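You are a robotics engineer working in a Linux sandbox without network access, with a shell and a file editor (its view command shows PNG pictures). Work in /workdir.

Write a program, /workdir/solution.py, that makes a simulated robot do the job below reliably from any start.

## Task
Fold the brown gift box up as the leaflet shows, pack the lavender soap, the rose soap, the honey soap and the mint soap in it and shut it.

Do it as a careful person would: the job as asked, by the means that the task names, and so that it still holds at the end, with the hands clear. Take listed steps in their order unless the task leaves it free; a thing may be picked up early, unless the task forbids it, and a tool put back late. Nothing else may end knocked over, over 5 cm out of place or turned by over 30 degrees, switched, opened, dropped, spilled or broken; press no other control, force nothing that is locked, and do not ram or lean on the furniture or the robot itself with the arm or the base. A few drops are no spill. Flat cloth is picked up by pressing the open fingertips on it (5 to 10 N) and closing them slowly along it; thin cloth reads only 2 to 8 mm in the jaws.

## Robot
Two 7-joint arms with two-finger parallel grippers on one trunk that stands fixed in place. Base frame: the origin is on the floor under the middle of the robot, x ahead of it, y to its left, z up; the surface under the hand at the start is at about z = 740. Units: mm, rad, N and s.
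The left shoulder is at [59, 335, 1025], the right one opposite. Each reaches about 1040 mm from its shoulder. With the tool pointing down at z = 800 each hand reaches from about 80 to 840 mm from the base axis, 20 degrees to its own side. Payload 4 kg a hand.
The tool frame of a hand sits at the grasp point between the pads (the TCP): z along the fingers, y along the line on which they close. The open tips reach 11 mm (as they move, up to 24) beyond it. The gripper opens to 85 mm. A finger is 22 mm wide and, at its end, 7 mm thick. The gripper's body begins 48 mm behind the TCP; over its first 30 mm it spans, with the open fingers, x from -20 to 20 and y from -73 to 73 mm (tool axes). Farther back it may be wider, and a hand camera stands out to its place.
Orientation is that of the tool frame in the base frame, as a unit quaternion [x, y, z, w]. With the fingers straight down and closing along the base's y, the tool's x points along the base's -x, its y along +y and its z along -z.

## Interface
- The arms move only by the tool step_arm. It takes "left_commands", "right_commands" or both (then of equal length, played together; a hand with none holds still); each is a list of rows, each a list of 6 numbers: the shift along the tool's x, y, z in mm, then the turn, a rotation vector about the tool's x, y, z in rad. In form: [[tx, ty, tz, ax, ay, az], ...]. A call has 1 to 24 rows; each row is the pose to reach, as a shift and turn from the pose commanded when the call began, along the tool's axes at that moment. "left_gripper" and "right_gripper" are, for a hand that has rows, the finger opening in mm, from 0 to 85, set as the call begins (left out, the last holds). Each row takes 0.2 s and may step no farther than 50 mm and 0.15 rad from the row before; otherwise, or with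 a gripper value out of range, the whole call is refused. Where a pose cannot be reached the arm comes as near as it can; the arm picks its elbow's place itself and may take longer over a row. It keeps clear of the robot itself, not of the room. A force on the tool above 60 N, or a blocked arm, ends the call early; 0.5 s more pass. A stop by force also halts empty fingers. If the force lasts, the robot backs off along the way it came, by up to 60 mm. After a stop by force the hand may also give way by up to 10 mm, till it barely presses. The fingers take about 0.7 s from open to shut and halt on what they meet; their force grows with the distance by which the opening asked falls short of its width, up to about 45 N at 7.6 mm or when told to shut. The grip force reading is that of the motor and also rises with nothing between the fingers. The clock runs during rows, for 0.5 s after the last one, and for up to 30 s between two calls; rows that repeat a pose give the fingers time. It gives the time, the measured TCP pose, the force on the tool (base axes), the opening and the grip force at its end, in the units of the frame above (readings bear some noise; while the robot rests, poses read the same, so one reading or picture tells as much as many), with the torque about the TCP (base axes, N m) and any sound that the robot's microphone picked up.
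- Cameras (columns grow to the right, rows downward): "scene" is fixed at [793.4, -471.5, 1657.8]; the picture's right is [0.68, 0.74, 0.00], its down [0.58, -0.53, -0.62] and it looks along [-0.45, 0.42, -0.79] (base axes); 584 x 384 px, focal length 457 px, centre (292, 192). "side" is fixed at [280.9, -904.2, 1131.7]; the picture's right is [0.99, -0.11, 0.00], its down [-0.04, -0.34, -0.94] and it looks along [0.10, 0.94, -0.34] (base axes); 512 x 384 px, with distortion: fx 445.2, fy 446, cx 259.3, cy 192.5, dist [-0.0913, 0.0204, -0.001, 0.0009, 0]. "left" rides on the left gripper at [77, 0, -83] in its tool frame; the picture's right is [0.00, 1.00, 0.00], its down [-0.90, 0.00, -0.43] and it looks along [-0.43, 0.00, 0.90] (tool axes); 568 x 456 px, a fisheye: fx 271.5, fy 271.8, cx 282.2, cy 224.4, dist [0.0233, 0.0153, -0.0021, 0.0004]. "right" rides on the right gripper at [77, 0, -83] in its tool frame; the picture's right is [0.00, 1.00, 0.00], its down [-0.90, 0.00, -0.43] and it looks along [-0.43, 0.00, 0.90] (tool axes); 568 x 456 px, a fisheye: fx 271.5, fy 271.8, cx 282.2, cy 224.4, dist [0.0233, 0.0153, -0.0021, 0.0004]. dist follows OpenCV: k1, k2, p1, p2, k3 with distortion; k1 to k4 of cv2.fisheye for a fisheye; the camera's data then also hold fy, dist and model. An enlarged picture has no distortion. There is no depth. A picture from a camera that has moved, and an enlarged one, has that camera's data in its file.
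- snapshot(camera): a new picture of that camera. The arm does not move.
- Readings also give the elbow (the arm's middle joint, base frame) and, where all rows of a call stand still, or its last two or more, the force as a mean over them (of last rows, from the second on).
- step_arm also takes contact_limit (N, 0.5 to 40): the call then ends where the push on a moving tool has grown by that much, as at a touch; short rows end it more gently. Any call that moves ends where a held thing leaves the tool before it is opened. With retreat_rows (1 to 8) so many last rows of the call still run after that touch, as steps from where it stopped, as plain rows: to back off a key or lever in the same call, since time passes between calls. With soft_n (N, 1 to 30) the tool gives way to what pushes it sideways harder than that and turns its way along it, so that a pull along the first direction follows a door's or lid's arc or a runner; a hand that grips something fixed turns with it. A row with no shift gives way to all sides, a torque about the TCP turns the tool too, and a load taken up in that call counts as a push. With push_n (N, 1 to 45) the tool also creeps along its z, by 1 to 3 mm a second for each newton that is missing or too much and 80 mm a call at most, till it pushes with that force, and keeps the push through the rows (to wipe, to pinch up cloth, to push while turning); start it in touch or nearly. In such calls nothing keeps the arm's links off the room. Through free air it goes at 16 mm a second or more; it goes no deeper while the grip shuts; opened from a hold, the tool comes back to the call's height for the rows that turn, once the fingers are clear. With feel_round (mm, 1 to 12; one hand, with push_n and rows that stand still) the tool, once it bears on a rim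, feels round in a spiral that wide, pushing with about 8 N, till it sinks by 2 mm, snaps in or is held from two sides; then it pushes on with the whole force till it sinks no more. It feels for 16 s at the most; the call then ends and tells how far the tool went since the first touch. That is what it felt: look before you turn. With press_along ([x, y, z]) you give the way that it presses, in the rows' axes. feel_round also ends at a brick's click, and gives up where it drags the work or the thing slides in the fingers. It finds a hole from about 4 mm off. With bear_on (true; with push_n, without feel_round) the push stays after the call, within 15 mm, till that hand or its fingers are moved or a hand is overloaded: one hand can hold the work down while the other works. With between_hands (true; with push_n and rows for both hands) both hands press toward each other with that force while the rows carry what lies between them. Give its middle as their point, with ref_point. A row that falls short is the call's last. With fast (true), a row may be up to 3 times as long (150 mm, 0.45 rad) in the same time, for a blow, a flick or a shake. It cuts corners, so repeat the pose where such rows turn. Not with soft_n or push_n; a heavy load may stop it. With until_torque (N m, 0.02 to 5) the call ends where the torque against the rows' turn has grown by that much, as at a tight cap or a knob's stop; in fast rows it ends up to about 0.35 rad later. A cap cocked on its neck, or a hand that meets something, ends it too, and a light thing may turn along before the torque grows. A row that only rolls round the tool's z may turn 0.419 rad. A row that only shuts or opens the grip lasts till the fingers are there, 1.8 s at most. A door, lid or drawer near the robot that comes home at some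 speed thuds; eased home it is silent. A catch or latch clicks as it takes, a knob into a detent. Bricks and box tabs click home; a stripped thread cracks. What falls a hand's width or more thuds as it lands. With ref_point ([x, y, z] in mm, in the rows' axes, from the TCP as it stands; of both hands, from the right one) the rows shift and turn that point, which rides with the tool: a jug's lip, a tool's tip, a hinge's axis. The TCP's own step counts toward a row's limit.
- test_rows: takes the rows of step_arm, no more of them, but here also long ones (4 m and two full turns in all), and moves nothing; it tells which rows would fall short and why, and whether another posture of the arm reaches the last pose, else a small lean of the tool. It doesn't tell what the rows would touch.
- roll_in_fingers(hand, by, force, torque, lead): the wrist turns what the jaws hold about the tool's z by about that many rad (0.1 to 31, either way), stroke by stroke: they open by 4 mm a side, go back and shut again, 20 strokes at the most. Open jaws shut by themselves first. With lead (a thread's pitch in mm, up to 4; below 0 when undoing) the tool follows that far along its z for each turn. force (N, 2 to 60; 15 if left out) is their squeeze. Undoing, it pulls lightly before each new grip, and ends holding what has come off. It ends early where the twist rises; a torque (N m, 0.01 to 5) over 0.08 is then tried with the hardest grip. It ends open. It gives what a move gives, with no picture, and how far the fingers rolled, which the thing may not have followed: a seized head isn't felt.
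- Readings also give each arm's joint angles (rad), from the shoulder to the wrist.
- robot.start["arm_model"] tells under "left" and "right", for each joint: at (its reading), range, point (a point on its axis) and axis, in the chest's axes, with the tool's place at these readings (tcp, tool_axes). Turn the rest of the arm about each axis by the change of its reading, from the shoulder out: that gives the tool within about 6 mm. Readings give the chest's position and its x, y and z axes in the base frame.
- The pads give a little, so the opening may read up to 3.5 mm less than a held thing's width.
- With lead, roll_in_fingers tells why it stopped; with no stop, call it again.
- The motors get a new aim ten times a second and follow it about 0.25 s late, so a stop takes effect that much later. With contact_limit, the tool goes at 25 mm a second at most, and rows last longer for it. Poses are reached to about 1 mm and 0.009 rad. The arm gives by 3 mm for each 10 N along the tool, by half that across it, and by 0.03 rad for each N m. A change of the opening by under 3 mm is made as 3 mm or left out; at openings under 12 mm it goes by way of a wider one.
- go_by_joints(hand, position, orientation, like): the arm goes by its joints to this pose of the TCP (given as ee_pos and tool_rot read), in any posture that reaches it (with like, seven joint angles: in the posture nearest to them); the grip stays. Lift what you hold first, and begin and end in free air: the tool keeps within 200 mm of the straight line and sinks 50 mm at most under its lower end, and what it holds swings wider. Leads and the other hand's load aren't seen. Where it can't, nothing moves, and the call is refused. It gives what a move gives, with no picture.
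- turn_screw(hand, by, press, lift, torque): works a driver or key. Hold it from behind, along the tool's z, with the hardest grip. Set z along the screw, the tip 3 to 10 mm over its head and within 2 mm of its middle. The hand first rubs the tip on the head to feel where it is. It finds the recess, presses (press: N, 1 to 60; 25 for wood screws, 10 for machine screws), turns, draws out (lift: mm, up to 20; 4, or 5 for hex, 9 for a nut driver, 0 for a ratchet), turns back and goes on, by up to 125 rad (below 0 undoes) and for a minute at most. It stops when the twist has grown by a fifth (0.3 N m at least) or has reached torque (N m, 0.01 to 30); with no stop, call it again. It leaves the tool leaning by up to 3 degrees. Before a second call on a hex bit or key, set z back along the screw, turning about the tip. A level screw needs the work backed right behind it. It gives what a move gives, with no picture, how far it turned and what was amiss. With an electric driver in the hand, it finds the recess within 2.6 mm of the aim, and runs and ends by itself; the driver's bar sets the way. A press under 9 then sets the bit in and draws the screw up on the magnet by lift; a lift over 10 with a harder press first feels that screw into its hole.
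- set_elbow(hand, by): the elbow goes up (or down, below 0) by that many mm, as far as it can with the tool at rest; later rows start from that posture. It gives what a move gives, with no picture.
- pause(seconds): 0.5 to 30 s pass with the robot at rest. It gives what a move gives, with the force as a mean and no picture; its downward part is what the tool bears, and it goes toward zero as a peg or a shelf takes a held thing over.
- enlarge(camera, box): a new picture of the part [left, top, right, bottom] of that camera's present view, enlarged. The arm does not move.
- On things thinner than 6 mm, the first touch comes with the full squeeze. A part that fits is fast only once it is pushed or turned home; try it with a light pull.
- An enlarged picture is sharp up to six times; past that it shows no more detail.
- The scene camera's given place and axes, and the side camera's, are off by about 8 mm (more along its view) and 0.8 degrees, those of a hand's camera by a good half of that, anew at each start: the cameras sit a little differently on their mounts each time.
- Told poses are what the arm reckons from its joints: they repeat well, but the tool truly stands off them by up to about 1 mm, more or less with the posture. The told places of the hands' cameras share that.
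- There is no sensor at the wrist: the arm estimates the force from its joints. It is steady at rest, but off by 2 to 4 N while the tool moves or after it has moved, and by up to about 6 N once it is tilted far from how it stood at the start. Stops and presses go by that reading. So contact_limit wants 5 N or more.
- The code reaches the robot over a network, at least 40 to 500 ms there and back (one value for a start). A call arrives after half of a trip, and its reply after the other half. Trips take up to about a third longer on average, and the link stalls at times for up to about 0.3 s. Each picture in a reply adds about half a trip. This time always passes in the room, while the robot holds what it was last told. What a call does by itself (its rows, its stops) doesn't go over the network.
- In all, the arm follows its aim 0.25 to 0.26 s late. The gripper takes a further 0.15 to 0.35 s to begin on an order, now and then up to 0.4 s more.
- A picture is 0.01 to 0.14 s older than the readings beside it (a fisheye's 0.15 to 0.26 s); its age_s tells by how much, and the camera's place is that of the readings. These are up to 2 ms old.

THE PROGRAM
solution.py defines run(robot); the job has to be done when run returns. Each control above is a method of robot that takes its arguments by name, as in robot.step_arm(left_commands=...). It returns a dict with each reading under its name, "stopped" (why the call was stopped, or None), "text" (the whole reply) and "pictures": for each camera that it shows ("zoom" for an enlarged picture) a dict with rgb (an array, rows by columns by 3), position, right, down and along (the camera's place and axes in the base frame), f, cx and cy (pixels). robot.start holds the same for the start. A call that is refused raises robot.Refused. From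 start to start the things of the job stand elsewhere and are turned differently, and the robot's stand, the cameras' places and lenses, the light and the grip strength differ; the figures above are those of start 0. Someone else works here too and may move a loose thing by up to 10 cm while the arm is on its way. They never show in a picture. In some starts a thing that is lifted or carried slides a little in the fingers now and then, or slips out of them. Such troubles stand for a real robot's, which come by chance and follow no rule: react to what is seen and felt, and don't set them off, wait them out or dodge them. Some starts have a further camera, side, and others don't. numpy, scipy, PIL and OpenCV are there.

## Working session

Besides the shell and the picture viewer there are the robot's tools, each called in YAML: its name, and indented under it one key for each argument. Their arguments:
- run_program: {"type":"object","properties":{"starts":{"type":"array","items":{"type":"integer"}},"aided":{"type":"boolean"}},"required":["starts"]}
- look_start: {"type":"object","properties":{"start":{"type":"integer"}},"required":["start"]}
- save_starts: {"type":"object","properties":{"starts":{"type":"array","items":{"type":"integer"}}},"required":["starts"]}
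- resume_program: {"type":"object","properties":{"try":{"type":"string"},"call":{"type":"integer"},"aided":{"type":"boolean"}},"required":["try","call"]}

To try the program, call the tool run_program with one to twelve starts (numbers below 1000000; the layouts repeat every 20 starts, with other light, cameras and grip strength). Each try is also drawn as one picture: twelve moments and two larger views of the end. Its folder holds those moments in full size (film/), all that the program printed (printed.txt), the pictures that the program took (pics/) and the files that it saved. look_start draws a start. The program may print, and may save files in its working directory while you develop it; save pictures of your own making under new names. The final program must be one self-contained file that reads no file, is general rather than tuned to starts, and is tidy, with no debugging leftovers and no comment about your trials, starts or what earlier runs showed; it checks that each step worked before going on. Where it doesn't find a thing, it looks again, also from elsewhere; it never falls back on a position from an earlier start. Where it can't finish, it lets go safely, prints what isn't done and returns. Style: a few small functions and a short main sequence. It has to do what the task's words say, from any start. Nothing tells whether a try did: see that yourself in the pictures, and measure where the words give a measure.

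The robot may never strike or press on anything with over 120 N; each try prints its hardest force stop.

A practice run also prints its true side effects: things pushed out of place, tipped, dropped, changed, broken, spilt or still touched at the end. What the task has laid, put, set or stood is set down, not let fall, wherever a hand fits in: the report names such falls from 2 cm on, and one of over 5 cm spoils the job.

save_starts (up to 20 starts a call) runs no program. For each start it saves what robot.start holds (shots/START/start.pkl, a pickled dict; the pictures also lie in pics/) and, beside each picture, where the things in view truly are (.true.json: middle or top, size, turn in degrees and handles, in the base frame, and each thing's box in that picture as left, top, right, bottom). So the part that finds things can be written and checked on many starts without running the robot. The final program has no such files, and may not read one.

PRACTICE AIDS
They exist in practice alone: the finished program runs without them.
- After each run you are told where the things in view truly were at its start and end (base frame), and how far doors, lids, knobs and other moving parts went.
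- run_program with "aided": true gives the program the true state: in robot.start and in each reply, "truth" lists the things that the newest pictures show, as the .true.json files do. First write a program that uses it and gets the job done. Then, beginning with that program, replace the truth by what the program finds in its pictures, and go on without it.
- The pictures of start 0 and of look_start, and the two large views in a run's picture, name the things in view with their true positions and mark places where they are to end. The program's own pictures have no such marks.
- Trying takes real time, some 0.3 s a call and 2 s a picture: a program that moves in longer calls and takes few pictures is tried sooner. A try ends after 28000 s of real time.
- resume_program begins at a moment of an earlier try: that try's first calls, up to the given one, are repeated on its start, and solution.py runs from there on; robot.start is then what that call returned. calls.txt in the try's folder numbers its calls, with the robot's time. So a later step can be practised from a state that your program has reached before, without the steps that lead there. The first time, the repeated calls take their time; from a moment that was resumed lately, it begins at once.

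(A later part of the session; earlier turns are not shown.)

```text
truly, parts that move: brown gift box right front ear turns from 90 (shut) to 0 (open) degrees: -0 at the start, -0.6 to 133.2 on the way, 89.6 at the end; brown gift box front wall turns from 90 (shut) to 0 (open) degrees: -0 at the start, -0 to 90.6 on the way, 89.4 at the end; brown gift box wall top turns from 90 (shut) to 0 (open) degrees: -0 at the start, -0 to 96.7 on the way, 87.4 at the end; brown gift box left lid wing turns from 90 (shut) to 0 (open) degrees: 0 at the start, 0 to 161.1 on the way, 95.2 at the end; brown gift box inner wall turns from 90 (shut) to 0 (open) degrees: 0 at the start, 0 to 108.7 on the way, 91.8 at the end; brown gift box left back ear turns from 90 (shut) to 0 (open) degrees: 0 at the start, 0 to 172 on the way, 89.6 at the end; brown gift box right side turns from 90 (shut) to 0 (open) degrees: -0 at the start, -0 to 134.5 on the way, 89.9 at the end; brown gift box lid turns from 90 (shut) to 0 (open) degrees: 0 at the start, -0.8 to 94.2 on the way, 94.2 at the end
pack_soaps: the rose soap slipped out of the fingers
pack_soaps: the mint soap slipped out of the fingers

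start 352: the program ran to its end; ended at 1014 s after 551 calls; force stops 0; side effects: none; picture: runs/045_start352/film.png
truly, at the start (base frame, mm): brown gift box middle [536.0, 161.0, 741.0], turned 155.0 degrees; lavender soap middle [744.0, 315.0, 749.0], turned -116.0 degrees; brown gift box inside top [535.0, 159.0, 743.0], turned 155.0 degrees; rose soap middle [519.0, 398.0, 749.0], turned 4.0 degrees; honey soap middle [411.0, -236.0, 749.0], turned -6.0 degrees; mint soap middle [518.0, -228.0, 749.0], turned 12.0 degrees; brown gift box right front ear middle [489.0, 301.0, 741.0], turned to -0.0 degrees (shut 90.0, open 0.0); brown gift box lid middle [448.0, -29.0, 741.0], turned to 0.0 degrees (shut 90.0, open 0.0); brown gift box lid flap middle [407.0, -118.0, 741.0], turned to 0.0 degrees (shut 90.0, open 0.0); brown gift box right side middle [443.0, 204.0, 741.0], turned to -0.0 degrees (shut 90.0, open 0.0); brown gift box left lid wing middle [530.0, -71.0, 741.0], turned to 0.0 degrees (shut 90.0, open 0.0); brown gift box front wall middle [581.0, 258.0, 741.0], turned to -0.0 degrees (shut 90.0, open 0.0); brown gift box right lid wing middle [363.0, 6.0, 741.0], turned to 0.0 degrees (shut 90.0, open 0.0); brown gift box wall top middle [593.0, 284.0, 741.0], turned to -0.0 degrees (shut 90.0, open 0.0); brown gift box inner wall middle [605.0, 310.0, 741.0], turned to 0.0 degrees (shut 90.0, open 0.0); brown gift box back wall middle [491.0, 63.0, 741.0], turned to -0.0 degrees (shut 90.0, open 0.0)
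truly, at the end (base frame, mm): brown gift box middle [470.0, 47.0, 741.0], turned -180.0 degrees; lavender soap middle [441.0, 76.0, 752.0], turned -89.0 degrees; brown gift box inside top [470.0, 45.0, 743.0], turned -180.0 degrees; rose soap middle [440.0, 14.0, 752.0], turned 91.0 degrees; honey soap middle [498.0, 76.0, 752.0], turned -89.0 degrees; mint soap middle [497.0, 12.0, 752.0], turned -90.0 degrees; brown gift box wall top middle [470.0, 126.0, 793.0], turned to 87.4 degrees (shut 90.0, open 0.0); brown gift box front wall middle [470.0, 129.0, 767.0], turned to 89.4 degrees (shut 90.0, open 0.0); brown gift box right front ear middle [422.0, 125.0, 767.0], turned to 89.6 degrees (shut 90.0, open 0.0); brown gift box inner wall middle [470.0, 122.0, 768.0], turned to 91.8 degrees (shut 90.0, open 0.0); brown gift box lid flap middle [470.0, 117.0, 767.0], turned to 85.7 degrees (shut 90.0, open 0.0); brown gift box left front ear middle [517.0, 126.0, 767.0], turned to 89.6 degrees (shut 90.0, open 0.0); brown gift box lid middle [470.0, 40.0, 790.0], turned to 94.1 degrees (shut 90.0, open 0.0); brown gift box right side middle [393.0, 47.0, 767.0], turned to 89.6 degrees (shut 90.0, open 0.0); brown gift box right lid wing middle [400.0, 43.0, 770.0], turned to 94.7 degrees (shut 90.0, open 0.0); brown gift box back wall middle [470.0, -36.0, 767.0], turned to 87.7 degrees (shut 90.0, open 0.0)
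truly, parts that move: brown gift box right front ear turns from 90 (shut) to 0 (open) degrees: -0 at the start, -0 to 134.9 on the way, 89.6 at the end; brown gift box lid turns from 90 (shut) to 0 (open) degrees: 0 at the start, -0.9 to 94.1 on the way, 94.1 at the end; brown gift box lid flap turns from 90 (shut) to 0 (open) degrees: 0 at the start, 0 to 101.5 on the way, 85.7 at the end; brown gift box right side turns from 90 (shut) to 0 (open) degrees: -0 at the start, -0 to 133.9 on the way, 89.6 at the end; brown gift box left lid wing turns from 90 (shut) to 0 (open) degrees: 0 at the start, 0 to 160.5 on the way, 94.8 at the end; brown gift box front wall turns from 90 (shut) to 0 (open) degrees: -0 at the start, -0 to 90.6 on the way, 89.4 at the end; brown gift box right lid wing turns from 90 (shut) to 0 (open) degrees: 0 at the start, 0 to 160.1 on the way, 94.7 at the end; brown gift box wall top turns from 90 (shut) to 0 (open) degrees: -0 at the start, -0 to 97.5 on the way, 87.4 at the end
clear_way: the honey soap slipped out of the fingers
fold_side: the near side is not folded far enough

start 373: the program ran to its end; ended at 965 s after 492 calls; force stops 0; side effects: none; picture: runs/045_start373/film.png
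truly, at the start (base frame, mm): brown gift box middle [482.0, -54.0, 741.0], turned -24.0 degrees; lavender soap middle [387.0, 183.0, 749.0], turned 94.0 degrees; brown gift box inside top [483.0, -52.0, 743.0], turned -24.0 degrees; rose soap middle [428.0, 266.0, 749.0], turned -72.0 degrees; honey soap middle [572.0, -320.0, 749.0], turned -61.0 degrees; mint soap middle [562.0, -434.0, 749.0], turned 31.0 degrees; brown gift box lid middle [568.0, 137.0, 741.0], turned to 0.0 degrees (shut 90.0, open 0.0); brown gift box left lid wing middle [486.0, 178.0, 741.0], turned to 0.0 degrees (shut 90.0, open 0.0); brown gift box back wall middle [526.0, 44.0, 741.0], turned to -0.0 degrees (shut 90.0, open 0.0); brown gift box left back ear middle [433.0, 86.0, 741.0], turned to 0.0 degrees (shut 90.0, open 0.0); brown gift box right lid wing middle [653.0, 102.0, 741.0], turned to 0.0 degrees (shut 90.0, open 0.0); brown gift box lid flap middle [608.0, 226.0, 741.0], turned to 0.0 degrees (shut 90.0, open 0.0); brown gift box right back ear middle [619.0, 2.0, 741.0], turned to 0.0 degrees (shut 90.0, open 0.0); brown gift box left side middle [389.0, -12.0, 741.0], turned to -0.0 degrees (shut 90.0, open 0.0); brown gift box right side middle [575.0, -96.0, 741.0], turned to -0.0 degrees (shut 90.0, open 0.0); brown gift box inner wall middle [414.0, -204.0, 741.0], turned to 0.0 degrees (shut 90.0, open 0.0)
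truly, at the end (base frame, mm): brown gift box middle [468.0, -46.0, 741.0], turned 0.0 degrees; lavender soap middle [438.0, -77.0, 752.0], turned 90.0 degrees; brown gift box inside top [468.0, -44.0, 743.0], turned 0.0 degrees; rose soap middle [438.0, -15.0, 752.0], turned 89.0 degrees; honey soap middle [496.0, -78.0, 752.0], turned -90.0 degrees; mint soap middle [495.0, -16.0, 752.0], turned -90.0 degrees; brown gift box wall top middle [468.0, -125.0, 793.0], turned to 87.0 degrees (shut 90.0, open 0.0); brown gift box front wall middle [468.0, -128.0, 767.0], turned to 89.4 degrees (shut 90.0, open 0.0); brown gift box left front ear middle [420.0, -125.0, 767.0], turned to 89.6 degrees (shut 90.0, open 0.0); brown gift box inner wall middle [468.0, -121.0, 768.0], turned to 92.2 degrees (shut 90.0, open 0.0); brown gift box lid flap middle [468.0, -116.0, 767.0], turned to 85.7 degrees (shut 90.0, open 0.0); brown gift box right front ear middle [515.0, -125.0, 767.0], turned to 89.6 degrees (shut 90.0, open 0.0); brown gift box lid middle [468.0, -39.0, 790.0], turned to 94.1 degrees (shut 90.0, open 0.0); brown gift box left side middle [391.0, -46.0, 767.0], turned to 89.7 degrees (shut 90.0, open 0.0); brown gift box left lid wing middle [398.0, -42.0, 770.0], turned to 95.6 degrees (shut 90.0, open 0.0); brown gift box back wall middle [468.0, 36.0, 767.0], turned to 87.7 degrees (shut 90.0, open 0.0)
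truly, parts that move: brown gift box lid turns from 90 (shut) to 0 (open) degrees: 0 at the start, -1 to 94.1 on the way, 94.1 at the end; brown gift box left lid wing turns from 90 (shut) to 0 (open) degrees: 0 at the start, 0 to 161.4 on the way, 95.6 at the end; brown gift box back wall turns from 90 (shut) to 0 (open) degrees: -0 at the start, -0.2 to 90.8 on the way, 87.7 at the end; brown gift box left back ear turns from 90 (shut) to 0 (open) degrees: 0 at the start, -0.5 to 169.3 on the way, 89.7 at the end; brown gift box right lid wing turns from 90 (shut) to 0 (open) degrees: 0 at the start, 0 to 161.4 on the way, 95.6 at the end; brown gift box lid flap turns from 90 (shut) to 0 (open) degrees: 0 at the start, 0 to 99.2 on the way, 85.7 at the end; brown gift box right back ear turns from 90 (shut) to 0 (open) degrees: 0 at the start, 0 to 168.3 on the way, 89.7 at the end; brown gift box left side turns from 90 (shut) to 0 (open) degrees: -0 at the start, -0 to 134.4 on the way, 89.7 at the end
pack_soaps: the rose soap slipped out of the fingers

start 394: the program ran to its end; ended at 893 s after 481 calls; force stops 0; side effects: none; picture: runs/045_start394/film.png
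truly, at the start (base frame, mm): brown gift box middle [522.0, -46.0, 741.0], turned -153.0 degrees; lavender soap middle [425.0, 223.0, 749.0], turned 79.0 degrees; brown gift box inside top [523.0, -47.0, 743.0], turned -153.0 degrees; rose soap middle [581.0, 341.0, 749.0], turned 0.0 degrees; honey soap middle [481.0, -369.0, 749.0], turned -87.0 degrees; mint soap middle [359.0, -236.0, 749.0], turned 84.0 degrees; brown gift box right back ear middle [480.0, -187.0, 741.0], turned to 0.0 degrees (shut 90.0, open 0.0); brown gift box left front ear middle [564.0, 96.0, 741.0], turned to -0.0 degrees (shut 90.0, open 0.0); brown gift box back wall middle [571.0, -141.0, 741.0], turned to -0.0 degrees (shut 90.0, open 0.0); brown gift box inner wall middle [447.0, 101.0, 741.0], turned to 0.0 degrees (shut 90.0, open 0.0); brown gift box wall top middle [460.0, 75.0, 741.0], turned to -0.0 degrees (shut 90.0, open 0.0); brown gift box right lid wing middle [537.0, -277.0, 741.0], turned to 0.0 degrees (shut 90.0, open 0.0); brown gift box front wall middle [473.0, 50.0, 741.0], turned to -0.0 degrees (shut 90.0, open 0.0); brown gift box lid middle [617.0, -232.0, 741.0], turned to 0.0 degrees (shut 90.0, open 0.0); brown gift box right side middle [431.0, -92.0, 741.0], turned to -0.0 degrees (shut 90.0, open 0.0); brown gift box left side middle [613.0, 1.0, 741.0], turned to -0.0 degrees (shut 90.0, open 0.0)
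truly, at the end (base frame, mm): brown gift box middle [468.0, 50.0, 741.0], turned 180.0 degrees; lavender soap middle [440.0, 81.0, 752.0], turned 90.0 degrees; brown gift box inside top [468.0, 48.0, 743.0], turned 180.0 degrees; rose soap middle [441.0, 17.0, 752.0], turned 91.0 degrees; honey soap middle [499.0, 81.0, 752.0], turned -89.0 degrees; mint soap middle [498.0, 19.0, 752.0], turned 89.0 degrees; brown gift box wall top middle [469.0, 128.0, 793.0], turned to 87.3 degrees (shut 90.0, open 0.0); brown gift box front wall middle [469.0, 132.0, 767.0], turned to 89.4 degrees (shut 90.0, open 0.0); brown gift box right front ear middle [421.0, 128.0, 767.0], turned to 89.6 degrees (shut 90.0, open 0.0); brown gift box inner wall middle [469.0, 125.0, 768.0], turned to 91.9 degrees (shut 90.0, open 0.0); brown gift box lid flap middle [469.0, 120.0, 766.0], turned to 85.6 degrees (shut 90.0, open 0.0); brown gift box left front ear middle [516.0, 128.0, 767.0], turned to 89.6 degrees (shut 90.0, open 0.0); brown gift box lid middle [468.0, 43.0, 790.0], turned to 94.2 degrees (shut 90.0, open 0.0); brown gift box right side middle [392.0, 50.0, 767.0], turned to 89.8 degrees (shut 90.0, open 0.0); brown gift box right lid wing middle [398.0, 46.0, 770.0], turned to 94.3 degrees (shut 90.0, open 0.0); brown gift box back wall middle [468.0, -33.0, 767.0], turned to 87.7 degrees (shut 90.0, open 0.0)
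truly, parts that move: brown gift box right back ear turns from 90 (shut) to 0 (open) degrees: 0 at the start, 0 to 167.1 on the way, 90.1 at the end; brown gift box left front ear turns from 90 (shut) to 0 (open) degrees: -0 at the start, -0.1 to 133 on the way, 89.6 at the end; brown gift box back wall turns from 90 (shut) to 0 (open) degrees: -0 at the start, -0.2 to 90.8 on the way, 87.7 at the end; brown gift box inner wall turns from 90 (shut) to 0 (open) degrees: 0 at the start, 0 to 109 on the way, 91.9 at the end; brown gift box wall top turns from 90 (shut) to 0 (open) degrees: -0 at the start, -0 to 97.6 on the way, 87.3 at the end; brown gift box right lid wing turns from 90 (shut) to 0 (open) degrees: 0 at the start, 0 to 159.5 on the way, 94.3 at the end; brown gift box front wall turns from 90 (shut) to 0 (open) degrees: -0 at the start, -0 to 90.6 on the way, 89.4 at the end; brown gift box lid turns from 90 (shut) to 0 (open) degrees: 0 at the start, -0.9 to 94.2 on the way, 94.2 at the end

start 415: the program ran to its end; ended at 921 s after 481 calls; force stops 0; side effects: none; picture: runs/045_start415/film.png
truly, at the start (base frame, mm): brown gift box middle [514.0, 32.0, 741.0], turned 161.0 degrees; lavender soap middle [544.0, 354.0, 749.0], turned 13.0 degrees; brown gift box inside top [513.0, 30.0, 743.0], turned 161.0 degrees; rose soap middle [594.0, 276.0, 749.0], turned 120.0 degrees; honey soap middle [460.0, -353.0, 749.0], turned 177.0 degrees; mint soap middle [566.0, -306.0, 749.0], turned 134.0 degrees; brown gift box right front ear middle [453.0, 167.0, 741.0], turned to -0.0 degrees (shut 90.0, open 0.0); brown gift box left lid wing middle [530.0, -199.0, 741.0], turned to 0.0 degrees (shut 90.0, open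 0.0); brown gift box inner wall middle [568.0, 187.0, 741.0], turned to 0.0 degrees (shut 90.0, open 0.0); brown gift box wall top middle [559.0, 161.0, 741.0], turned to -0.0 degrees (shut 90.0, open 0.0); brown gift box lid middle [445.0, -165.0, 741.0], turned to 0.0 degrees (shut 90.0, open 0.0); brown gift box lid flap middle [412.0, -257.0, 741.0], turned to 0.0 degrees (shut 90.0, open 0.0); brown gift box front wall middle [549.0, 133.0, 741.0], turned to -0.0 degrees (shut 90.0, open 0.0); brown gift box left back ear middle [575.0, -102.0, 741.0], turned to 0.0 degrees (shut 90.0, open 0.0); brown gift box back wall middle [478.0, -69.0, 741.0], turned to -0.0 degrees (shut 90.0, open 0.0); brown gift box right lid wing middle [357.0, -138.0, 741.0], turned to 0.0 degrees (shut 90.0, open 0.0)
truly, at the end (base frame, mm): brown gift box middle [457.0, 59.0, 741.0], turned -179.0 degrees; lavender soap middle [426.0, 90.0, 752.0], turned 92.0 degrees; brown gift box inside top [457.0, 57.0, 743.0], turned -179.0 degrees; rose soap middle [428.0, 28.0, 752.0], turned -90.0 degrees; honey soap middle [485.0, 91.0, 752.0], turned 91.0 degrees; mint soap middle [485.0, 27.0, 752.0], turned 91.0 degrees; brown gift box wall top middle [456.0, 137.0, 793.0], turned to 87.2 degrees (shut 90.0, open 0.0); brown gift box front wall middle [456.0, 141.0, 767.0], turned to 89.4 degrees (shut 90.0, open 0.0); brown gift box inner wall middle [456.0, 134.0, 768.0], turned to 92.0 degrees (shut 90.0, open 0.0); brown gift box right front ear middle [409.0, 136.0, 767.0], turned to 89.6 degrees (shut 90.0, open 0.0); brown gift box lid flap middle [456.0, 129.0, 766.0], turned to 85.6 degrees (shut 90.0, open 0.0); brown gift box left front ear middle [503.0, 138.0, 767.0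], turned to 89.6 degrees (shut 90.0, open 0.0); brown gift box lid middle [457.0, 52.0, 790.0], turned to 94.2 degrees (shut 90.0, open 0.0); brown gift box right side middle [381.0, 58.0, 767.0], turned to 89.8 degrees (shut 90.0, open 0.0); brown gift box right lid wing middle [387.0, 53.0, 770.0], turned to 95.6 degrees (shut 90.0, open 0.0); brown gift box left side middle [534.0, 60.0, 767.0], turned to 89.6 degrees (shut 90.0, open 0.0)
truly, parts that move: brown gift box right front ear turns from 90 (shut) to 0 (open) degrees: -0 at the start, -0 to 133.3 on the way, 89.6 at the end; brown gift box left lid wing turns from 90 (shut) to 0 (open) degrees: 0 at the start, 0 to 162.4 on the way, 96.2 at the end; brown gift box inner wall turns from 90 (shut) to 0 (open) degrees: 0 at the start, 0 to 109.6 on the way, 92 at the end; brown gift box wall top turns from 90 (shut) to 0 (open) degrees: -0 at the start, -0 to 97 on the way, 87.2 at the end; brown gift box lid turns from 90 (shut) to 0 (open) degrees: 0 at the start, -1.2 to 94.2 on the way, 94.2 at the end; brown gift box lid flap turns from 90 (shut) to 0 (open) degrees: 0 at the start, 0 to 100.8 on the way, 85.6 at the end; brown gift box front wall turns from 90 (shut) to 0 (open) degrees: -0 at the start, -0 to 90.6 on the way, 89.4 at the end; brown gift box left back ear turns from 90 (shut) to 0 (open) degrees: 0 at the start, 0 to 172 on the way, 90.3 at the end

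start 436: the program ran to its end; ended at 955 s after 499 calls; force stops 0; side effects: none; picture: runs/045_start436/film.png
truly, at the start (base frame, mm): brown gift box middle [474.0, -105.0, 741.0], turned -179.0 degrees; lavender soap middle [479.0, 298.0, 749.0], turned 44.0 degrees; brown gift box inside top [474.0, -106.0, 743.0], turned -179.0 degrees; rose soap middle [357.0, 176.0, 749.0], turned -31.0 degrees; honey soap middle [631.0, -426.0, 749.0], turned -43.0 degrees; mint soap middle [338.0, -472.0, 749.0], turned 150.0 degrees; brown gift box inner wall middle [470.0, 60.0, 741.0], turned to 0.0 degrees (shut 90.0, open 0.0); brown gift box wall top middle [470.0, 31.0, 741.0], turned to -0.0 degrees (shut 90.0, open 0.0); brown gift box left front ear middle [573.0, 5.0, 741.0], turned to -0.0 degrees (shut 90.0, open 0.0); brown gift box lid middle [479.0, -314.0, 741.0], turned to 0.0 degrees (shut 90.0, open 0.0); brown gift box front wall middle [471.0, 3.0, 741.0], turned to -0.0 degrees (shut 90.0, open 0.0); brown gift box lid flap middle [482.0, -411.0, 741.0], turned to 0.0 degrees (shut 90.0, open 0.0); brown gift box left lid wing middle [571.0, -315.0, 741.0], turned to 0.0 degrees (shut 90.0, open 0.0); brown gift box right lid wing middle [388.0, -320.0, 741.0], turned to 0.0 degrees (shut 90.0, open 0.0); brown gift box back wall middle [477.0, -212.0, 741.0], turned to -0.0 degrees (shut 90.0, open 0.0); brown gift box right front ear middle [369.0, 0.0, 741.0], turned to -0.0 degrees (shut 90.0, open 0.0)
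truly, at the end (base frame, mm): brown gift box middle [442.0, 72.0, 741.0], turned -180.0 degrees; lavender soap middle [415.0, 102.0, 752.0], turned 90.0 degrees; brown gift box inside top [442.0, 71.0, 743.0], turned -180.0 degrees; rose soap middle [415.0, 38.0, 752.0], turned 91.0 degrees; honey soap middle [472.0, 101.0, 752.0], turned -90.0 degrees; mint soap middle [471.0, 39.0, 752.0], turned 90.0 degrees; brown gift box wall top middle [442.0, 151.0, 793.0], turned to 87.8 degrees (shut 90.0, open 0.0); brown gift box front wall middle [442.0, 154.0, 767.0], turned to 89.4 degrees (shut 90.0, open 0.0); brown gift box inner wall middle [442.0, 147.0, 768.0], turned to 91.4 degrees (shut 90.0, open 0.0); brown gift box left front ear middle [489.0, 151.0, 767.0], turned to 89.6 degrees (shut 90.0, open 0.0); brown gift box lid flap middle [442.0, 143.0, 766.0], turned to 85.6 degrees (shut 90.0, open 0.0); brown gift box right front ear middle [395.0, 151.0, 767.0], turned to 89.6 degrees (shut 90.0, open 0.0); brown gift box lid middle [442.0, 65.0, 790.0], turned to 94.1 degrees (shut 90.0, open 0.0); brown gift box left side middle [519.0, 73.0, 767.0], turned to 89.6 degrees (shut 90.0, open 0.0); brown gift box left lid wing middle [512.0, 68.0, 770.0], turned to 95.9 degrees (shut 90.0, open 0.0); brown gift box right side middle [366.0, 72.0, 767.0], turned to 89.8 degrees (shut 90.0, open 0.0)
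truly, parts that move: brown gift box inner wall turns from 90 (shut) to 0 (open) degrees: 0 at the start, 0 to 108.9 on the way, 91.4 at the end; brown gift box wall top turns from 90 (shut) to 0 (open) degrees: -0 at the start, -0 to 97.4 on the way, 87.8 at the end; brown gift box left front ear turns from 90 (shut) to 0 (open) degrees: -0 at the start, -0.1 to 132.3 on the way, 89.6 at the end; brown gift box lid turns from 90 (shut) to 0 (open) degrees: 0 at the start, -0.9 to 94.1 on the way, 94.1 at the end; brown gift box front wall turns from 90 (shut) to 0 (open) degrees: -0 at the start, -0 to 90.6 on the way, 89.4 at the end; brown gift box lid flap turns from 90 (shut) to 0 (open) degrees: 0 at the start, 0 to 102 on the way, 85.6 at the end; brown gift box left lid wing turns from 90 (shut) to 0 (open) degrees: 0 at the start, 0 to 161.8 on the way, 95.9 at the end; brown gift box right lid wing turns from 90 (shut) to 0 (open) degrees: 0 at the start, 0 to 160.1 on the way, 94.9 at the end

start 457: the program ran to its end; ended at 1082 s after 515 calls; force stops 0; side effects: none; picture: runs/045_start457/film.png
truly, at the start (base frame, mm): brown gift box middle [426.0, 122.0, 741.0], turned -149.0 degrees; lavender soap middle [615.0, 269.0, 749.0], turned 124.0 degrees; brown gift box inside top [427.0, 121.0, 743.0], turned -149.0 degrees; rose soap middle [492.0, 351.0, 749.0], turned -71.0 degrees; honey soap middle [493.0, -303.0, 749.0], turned 162.0 degrees; mint soap middle [321.0, -193.0, 749.0], turned -48.0 degrees; brown gift box lid flap middle [585.0, -140.0, 741.0], turned to 0.0 degrees (shut 90.0, open 0.0); brown gift box right lid wing middle [458.0, -107.0, 741.0], turned to 0.0 degrees (shut 90.0, open 0.0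); brown gift box lid middle [534.0, -57.0, 741.0], turned to 0.0 degrees (shut 90.0, open 0.0); brown gift box left front ear middle [458.0, 267.0, 741.0], turned to -0.0 degrees (shut 90.0, open 0.0); brown gift box left lid wing middle [615.0, -13.0, 741.0], turned to 0.0 degrees (shut 90.0, open 0.0); brown gift box right back ear middle [394.0, -22.0, 741.0], turned to 0.0 degrees (shut 90.0, open 0.0); gift box leaflet middle [774.0, -49.0, 873.0], turned -87.0 degrees; brown gift box left side middle [514.0, 175.0, 741.0], turned to -0.0 degrees (shut 90.0, open 0.0); brown gift box back wall middle [482.0, 30.0, 741.0], turned to -0.0 degrees (shut 90.0, open 0.0); brown gift box front wall middle [371.0, 214.0, 741.0], turned to -0.0 degrees (shut 90.0, open 0.0)
truly, at the end (base frame, mm): brown gift box middle [457.0, 56.0, 741.0], turned -180.0 degrees; lavender soap middle [428.0, 86.0, 752.0], turned -89.0 degrees; brown gift box inside top [457.0, 54.0, 743.0], turned -180.0 degrees; rose soap middle [429.0, 24.0, 752.0], turned 90.0 degrees; honey soap middle [485.0, 86.0, 752.0], turned 89.0 degrees; mint soap middle [485.0, 24.0, 752.0], turned -89.0 degrees; brown gift box wall top middle [456.0, 134.0, 793.0], turned to 86.2 degrees (shut 90.0, open 0.0); brown gift box front wall middle [456.0, 138.0, 767.0], turned to 89.4 degrees (shut 90.0, open 0.0); brown gift box inner wall middle [456.0, 131.0, 768.0], turned to 93.0 degrees (shut 90.0, open 0.0); brown gift box right front ear middle [409.0, 134.0, 767.0], turned to 89.6 degrees (shut 90.0, open 0.0); brown gift box lid flap middle [456.0, 126.0, 767.0], turned to 85.9 degrees (shut 90.0, open 0.0); brown gift box left front ear middle [504.0, 135.0, 767.0], turned to 89.6 degrees (shut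 90.0, open 0.0); brown gift box lid middle [457.0, 49.0, 790.0], turned to 93.9 degrees (shut 90.0, open 0.0); brown gift box right side middle [380.0, 55.0, 767.0], turned to 89.5 degrees (shut 90.0, open 0.0); brown gift box right lid wing middle [386.0, 51.0, 771.0], turned to 94.0 degrees (shut 90.0, open 0.0); brown gift box left side middle [533.0, 56.0, 767.0], turned to 89.5 degrees (shut 90.0, open 0.0)
truly, parts that move: brown gift box lid flap turns from 90 (shut) to 0 (open) degrees: 0 at the start, 0 to 102.3 on the way, 85.9 at the end; brown gift box right lid wing turns from 90 (shut) to 0 (open) degrees: 0 at the start, 0 to 158.8 on the way, 94 at the end; brown gift box lid turns from 90 (shut) to 0 (open) degrees: 0 at the start, -1 to 93.9 on the way, 93.9 at the end; brown gift box left front ear turns from 90 (shut) to 0 (open) degrees: -0 at the start, -1 to 132.6 on the way, 89.6 at the end; brown gift box left lid wing turns from 90 (shut) to 0 (open) degrees: 0 at the start, 0 to 161.3 on the way, 95.6 at the end; brown gift box right back ear turns from 90 (shut) to 0 (open) degrees: 0 at the start, 0 to 169.4 on the way, 89.6 at the end; brown gift box left side turns from 90 (shut) to 0 (open) degrees: -0 at the start, -0 to 134.7 on the way, 89.5 at the end; brown gift box back wall turns from 90 (shut) to 0 (open) degrees: -0 at the start, -0.2 to 90.8 on the way, 87.6 at the end
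clear_way: the honey soap slipped out of the fingers

start 478: the program ran to its end; ended at 957 s after 494 calls; force stops 0; side effects: none; picture: runs/045_start478/film.png
truly, at the start (base frame, mm): brown gift box middle [413.0, 79.0, 741.0], turned -158.0 degrees; lavender soap middle [425.0, 365.0, 749.0], turned 148.0 degrees; brown gift box inside top [414.0, 77.0, 743.0], turned -158.0 degrees; rose soap middle [547.0, 316.0, 749.0], turned 37.0 degrees; honey soap middle [543.0, -345.0, 749.0], turned 142.0 degrees; mint soap middle [410.0, -332.0, 749.0], turned -170.0 degrees; brown gift box lid flap middle [527.0, -206.0, 741.0], turned to 0.0 degrees (shut 90.0, open 0.0); brown gift box lid middle [491.0, -116.0, 741.0], turned to 0.0 degrees (shut 90.0, open 0.0); brown gift box right lid wing middle [407.0, -153.0, 741.0], turned to 0.0 degrees (shut 90.0, open 0.0); brown gift box left front ear middle [468.0, 216.0, 741.0], turned to -0.0 degrees (shut 90.0, open 0.0); brown gift box left lid wing middle [577.0, -84.0, 741.0], turned to 0.0 degrees (shut 90.0, open 0.0); brown gift box back wall middle [453.0, -21.0, 741.0], turned to -0.0 degrees (shut 90.0, open 0.0); brown gift box inner wall middle [352.0, 231.0, 741.0], turned to 0.0 degrees (shut 90.0, open 0.0); brown gift box wall top middle [362.0, 205.0, 741.0], turned to -0.0 degrees (shut 90.0, open 0.0); brown gift box front wall middle [373.0, 178.0, 741.0], turned to -0.0 degrees (shut 90.0, open 0.0); brown gift box left side middle [508.0, 117.0, 741.0], turned to -0.0 degrees (shut 90.0, open 0.0)
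truly, at the end (base frame, mm): brown gift box middle [432.0, 82.0, 741.0], turned 180.0 degrees; lavender soap middle [403.0, 113.0, 752.0], turned -89.0 degrees; brown gift box inside top [432.0, 81.0, 743.0], turned 180.0 degrees; rose soap middle [404.0, 51.0, 752.0], turned 90.0 degrees; honey soap middle [461.0, 113.0, 752.0], turned 90.0 degrees; mint soap middle [462.0, 50.0, 752.0], turned 90.0 degrees; brown gift box wall top middle [432.0, 161.0, 793.0], turned to 87.1 degrees (shut 90.0, open 0.0); brown gift box front wall middle [432.0, 164.0, 767.0], turned to 89.4 degrees (shut 90.0, open 0.0); brown gift box left front ear middle [480.0, 161.0, 767.0], turned to 89.6 degrees (shut 90.0, open 0.0); brown gift box inner wall middle [432.0, 157.0, 768.0], turned to 92.1 degrees (shut 90.0, open 0.0); brown gift box lid flap middle [432.0, 153.0, 767.0], turned to 85.7 degrees (shut 90.0, open 0.0); brown gift box right front ear middle [385.0, 161.0, 767.0], turned to 89.6 degrees (shut 90.0, open 0.0); brown gift box lid middle [432.0, 75.0, 790.0], turned to 94.0 degrees (shut 90.0, open 0.0); brown gift box left side middle [509.0, 82.0, 767.0], turned to 89.6 degrees (shut 90.0, open 0.0); brown gift box left lid wing middle [502.0, 78.0, 770.0], turned to 95.2 degrees (shut 90.0, open 0.0); brown gift box right lid wing middle [362.0, 78.0, 770.0], turned to 93.8 degrees (shut 90.0, open 0.0)
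truly, parts that move: brown gift box lid flap turns from 90 (shut) to 0 (open) degrees: 0 at the start, 0 to 101.3 on the way, 85.7 at the end; brown gift box lid turns from 90 (shut) to 0 (open) degrees: 0 at the start, -1 to 94 on the way, 94 at the end; brown gift box right lid wing turns from 90 (shut) to 0 (open) degrees: 0 at the start, 0 to 158.6 on the way, 93.8 at the end; brown gift box left front ear turns from 90 (shut) to 0 (open) degrees: -0 at the start, -0 to 132.3 on the way, 89.6 at the end; brown gift box left lid wing turns from 90 (shut) to 0 (open) degrees: 0 at the start, 0 to 160.9 on the way, 95.2 at the end; brown gift box back wall turns from 90 (shut) to 0 (open) degrees: -0 at the start, -0.1 to 90.8 on the way, 87.7 at the end; brown gift box inner wall turns from 90 (shut) to 0 (open) degrees: 0 at the start, 0 to 109.5 on the way, 92.1 at the end; brown gift box wall top turns from 90 (shut) to 0 (open) degrees: -0 at the start, -0 to 97.3 on the way, 87.1 at the end
clear_way: the mint soap slipped out of the fingers

start 499: the program ran to its end; ended at 860 s after 453 calls; force stops 0; side effects: none; picture: runs/045_start499/film.png
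truly, at the start (base frame, mm): brown gift box middle [455.0, -37.0, 741.0], turned -1.0 degrees; lavender soap middle [536.0, 391.0, 749.0], turned 107.0 degrees; brown gift box inside top [455.0, -35.0, 743.0], turned -1.0 degrees; rose soap middle [655.0, 178.0, 749.0], turned -161.0 degrees; honey soap middle [474.0, -376.0, 749.0], turned 118.0 degrees; mint soap middle [349.0, -314.0, 749.0], turned 2.0 degrees; brown gift box right lid wing middle [550.0, 174.0, 741.0], turned to 0.0 degrees (shut 90.0, open 0.0); brown gift box lid middle [459.0, 172.0, 741.0], turned to 0.0 degrees (shut 90.0, open 0.0); brown gift box lid flap middle [461.0, 269.0, 741.0], turned to 0.0 degrees (shut 90.0, open 0.0); brown gift box left lid wing middle [367.0, 177.0, 741.0], turned to 0.0 degrees (shut 90.0, open 0.0); brown gift box back wall middle [457.0, 70.0, 741.0], turned to -0.0 degrees (shut 90.0, open 0.0); brown gift box right back ear middle [559.0, 68.0, 741.0], turned to 0.0 degrees (shut 90.0, open 0.0); brown gift box inner wall middle [451.0, -202.0, 741.0], turned to 0.0 degrees (shut 90.0, open 0.0); brown gift box wall top middle [452.0, -173.0, 741.0], turned to -0.0 degrees (shut 90.0, open 0.0); brown gift box right front ear middle [554.0, -147.0, 741.0], turned to -0.0 degrees (shut 90.0, open 0.0); brown gift box front wall middle [452.0, -144.0, 741.0], turned to -0.0 degrees (shut 90.0, open 0.0)
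truly, at the end (base frame, mm): brown gift box middle [458.0, -51.0, 741.0], turned 0.0 degrees; lavender soap middle [430.0, -82.0, 752.0], turned -90.0 degrees; brown gift box inside top [458.0, -50.0, 743.0], turned 0.0 degrees; rose soap middle [430.0, -20.0, 752.0], turned -90.0 degrees; honey soap middle [487.0, -83.0, 752.0], turned 91.0 degrees; mint soap middle [487.0, -18.0, 752.0], turned -90.0 degrees; brown gift box wall top middle [458.0, -130.0, 793.0], turned to 87.9 degrees (shut 90.0, open 0.0); brown gift box front wall middle [458.0, -133.0, 767.0], turned to 89.4 degrees (shut 90.0, open 0.0); brown gift box inner wall middle [458.0, -126.0, 768.0], turned to 91.3 degrees (shut 90.0, open 0.0); brown gift box left front ear middle [411.0, -130.0, 767.0], turned to 89.6 degrees (shut 90.0, open 0.0); brown gift box lid flap middle [458.0, -122.0, 766.0], turned to 85.3 degrees (shut 90.0, open 0.0); brown gift box right front ear middle [506.0, -129.0, 767.0], turned to 89.6 degrees (shut 90.0, open 0.0); brown gift box lid middle [458.0, -44.0, 790.0], turned to 94.4 degrees (shut 90.0, open 0.0); brown gift box left side middle [381.0, -52.0, 767.0], turned to 90.1 degrees (shut 90.0, open 0.0); brown gift box left lid wing middle [387.0, -47.0, 770.0], turned to 94.8 degrees (shut 90.0, open 0.0); brown gift box right side middle [535.0, -51.0, 767.0], turned to 89.6 degrees (shut 90.0, open 0.0)
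truly, parts that move: brown gift box right lid wing turns from 90 (shut) to 0 (open) degrees: 0 at the start, 0 to 160.5 on the way, 94.7 at the end; brown gift box lid turns from 90 (shut) to 0 (open) degrees: 0 at the start, -0.9 to 94.4 on the way, 94.4 at the end; brown gift box lid flap turns from 90 (shut) to 0 (open) degrees: 0 at the start, 0 to 97.2 on the way, 85.3 at the end; brown gift box left lid wing turns from 90 (shut) to 0 (open) degrees: 0 at the start, 0 to 160.1 on the way, 94.8 at the end; brown gift box back wall turns from 90 (shut) to 0 (open) degrees: -0 at the start, -0.2 to 90.7 on the way, 87.7 at the end; brown gift box right back ear turns from 90 (shut) to 0 (open) degrees: 0 at the start, 0 to 169.4 on the way, 89.6 at the end; brown gift box inner wall turns from 90 (shut) to 0 (open) degrees: 0 at the start, 0 to 109.1 on the way, 91.3 at the end; brown gift box wall top turns from 90 (shut) to 0 (open) degrees: -0 at the start, -0 to 97.3 on the way, 87.9 at the end
```

```bash
cd /workdir && cmp solution.py runs/045_start499/solution.py && cmp solution.py final.py && echo same && wc -l solution.py && grep -n "open(\|truth\|TEST\|import sys\|pickle" solution.py; grep -n "print(" solution.py; for d in runs/045_start*; do echo "$d: $(tr '\n' ';' < $d/printed.txt)"; done; python - <<'EOF'
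import ast
t = ast.parse(open('/workdir/solution.py').read())
used = {n.id for n in ast.walk(t) if isinstance(n, ast.Name) and isinstance(n.ctx, ast.Load)} | {n.attr for n in ast.walk(t) if isinstance(n, ast.Attribute)}
defs = [n.name for n in ast.walk(t) if isinstance(n, (ast.FunctionDef, ast.ClassDef))] + [a.asname or a.name for n in t.body if isinstance(n, (ast.Import, ast.ImportFrom)) for a in n.names]
print('unused:', [d for d in defs if d not in used and d not in ('run', '__init__')])
EOF
```

```text
same
1090 solution.py
291:    def footprint(self, above=-9):
630:        if table.room(goal.footprint()).min() > 55:
893:    walls = table.box.footprint(above=12)
997:    lacks = [110 - distance(spots, np.vstack([box.footprint() for box in boxes])), 105 - distance(spots, others),
1013:        if distance(table.soaps[name][:2], np.vstack([box.footprint() for box in boxes])) < 85:
1059:            print(f"{step.__name__}: {trouble}")
1090:        print("The box is not finished:", trouble)
runs/045_start289: pack_soaps: the mint soap is not in the fingers;
runs/045_start310: 
runs/045_start331: pack_soaps: the rose soap slipped out of the fingers;pack_soaps: the mint soap slipped out of the fingers;
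runs/045_start352: clear_way: the honey soap slipped out of the fingers;fold_side: the near side is not folded far enough;
runs/045_start373: pack_soaps: the rose soap slipped out of the fingers;
runs/045_start394: 
runs/045_start415: 
runs/045_start436: 
runs/045_start457: clear_way: the honey soap slipped out of the fingers;
runs/045_start478: clear_way: the mint soap slipped out of the fingers;
runs/045_start499: 
unused: []
```

View /workdir/runs/045_start331/film.png

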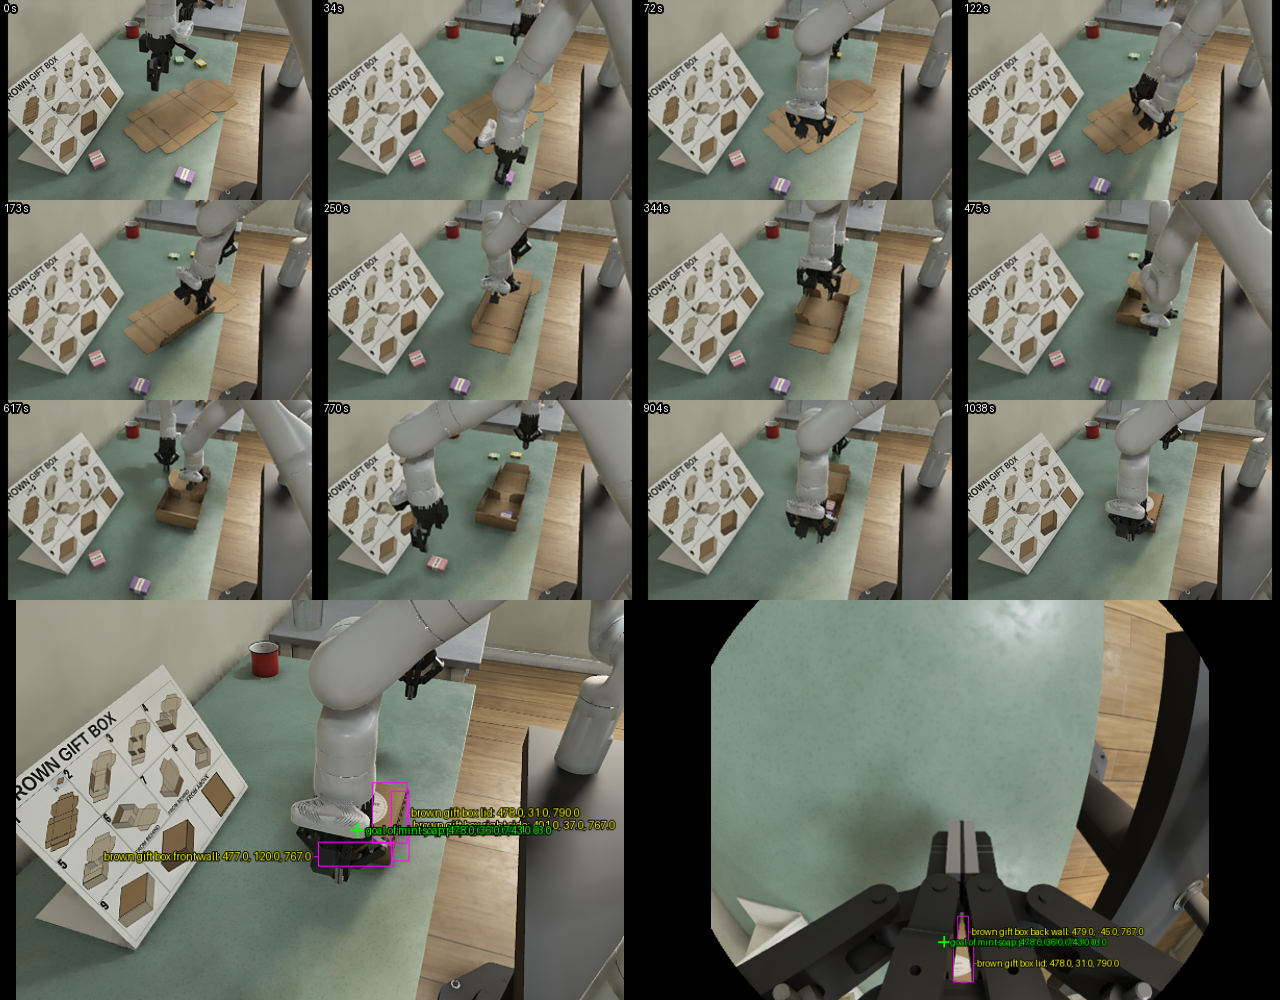

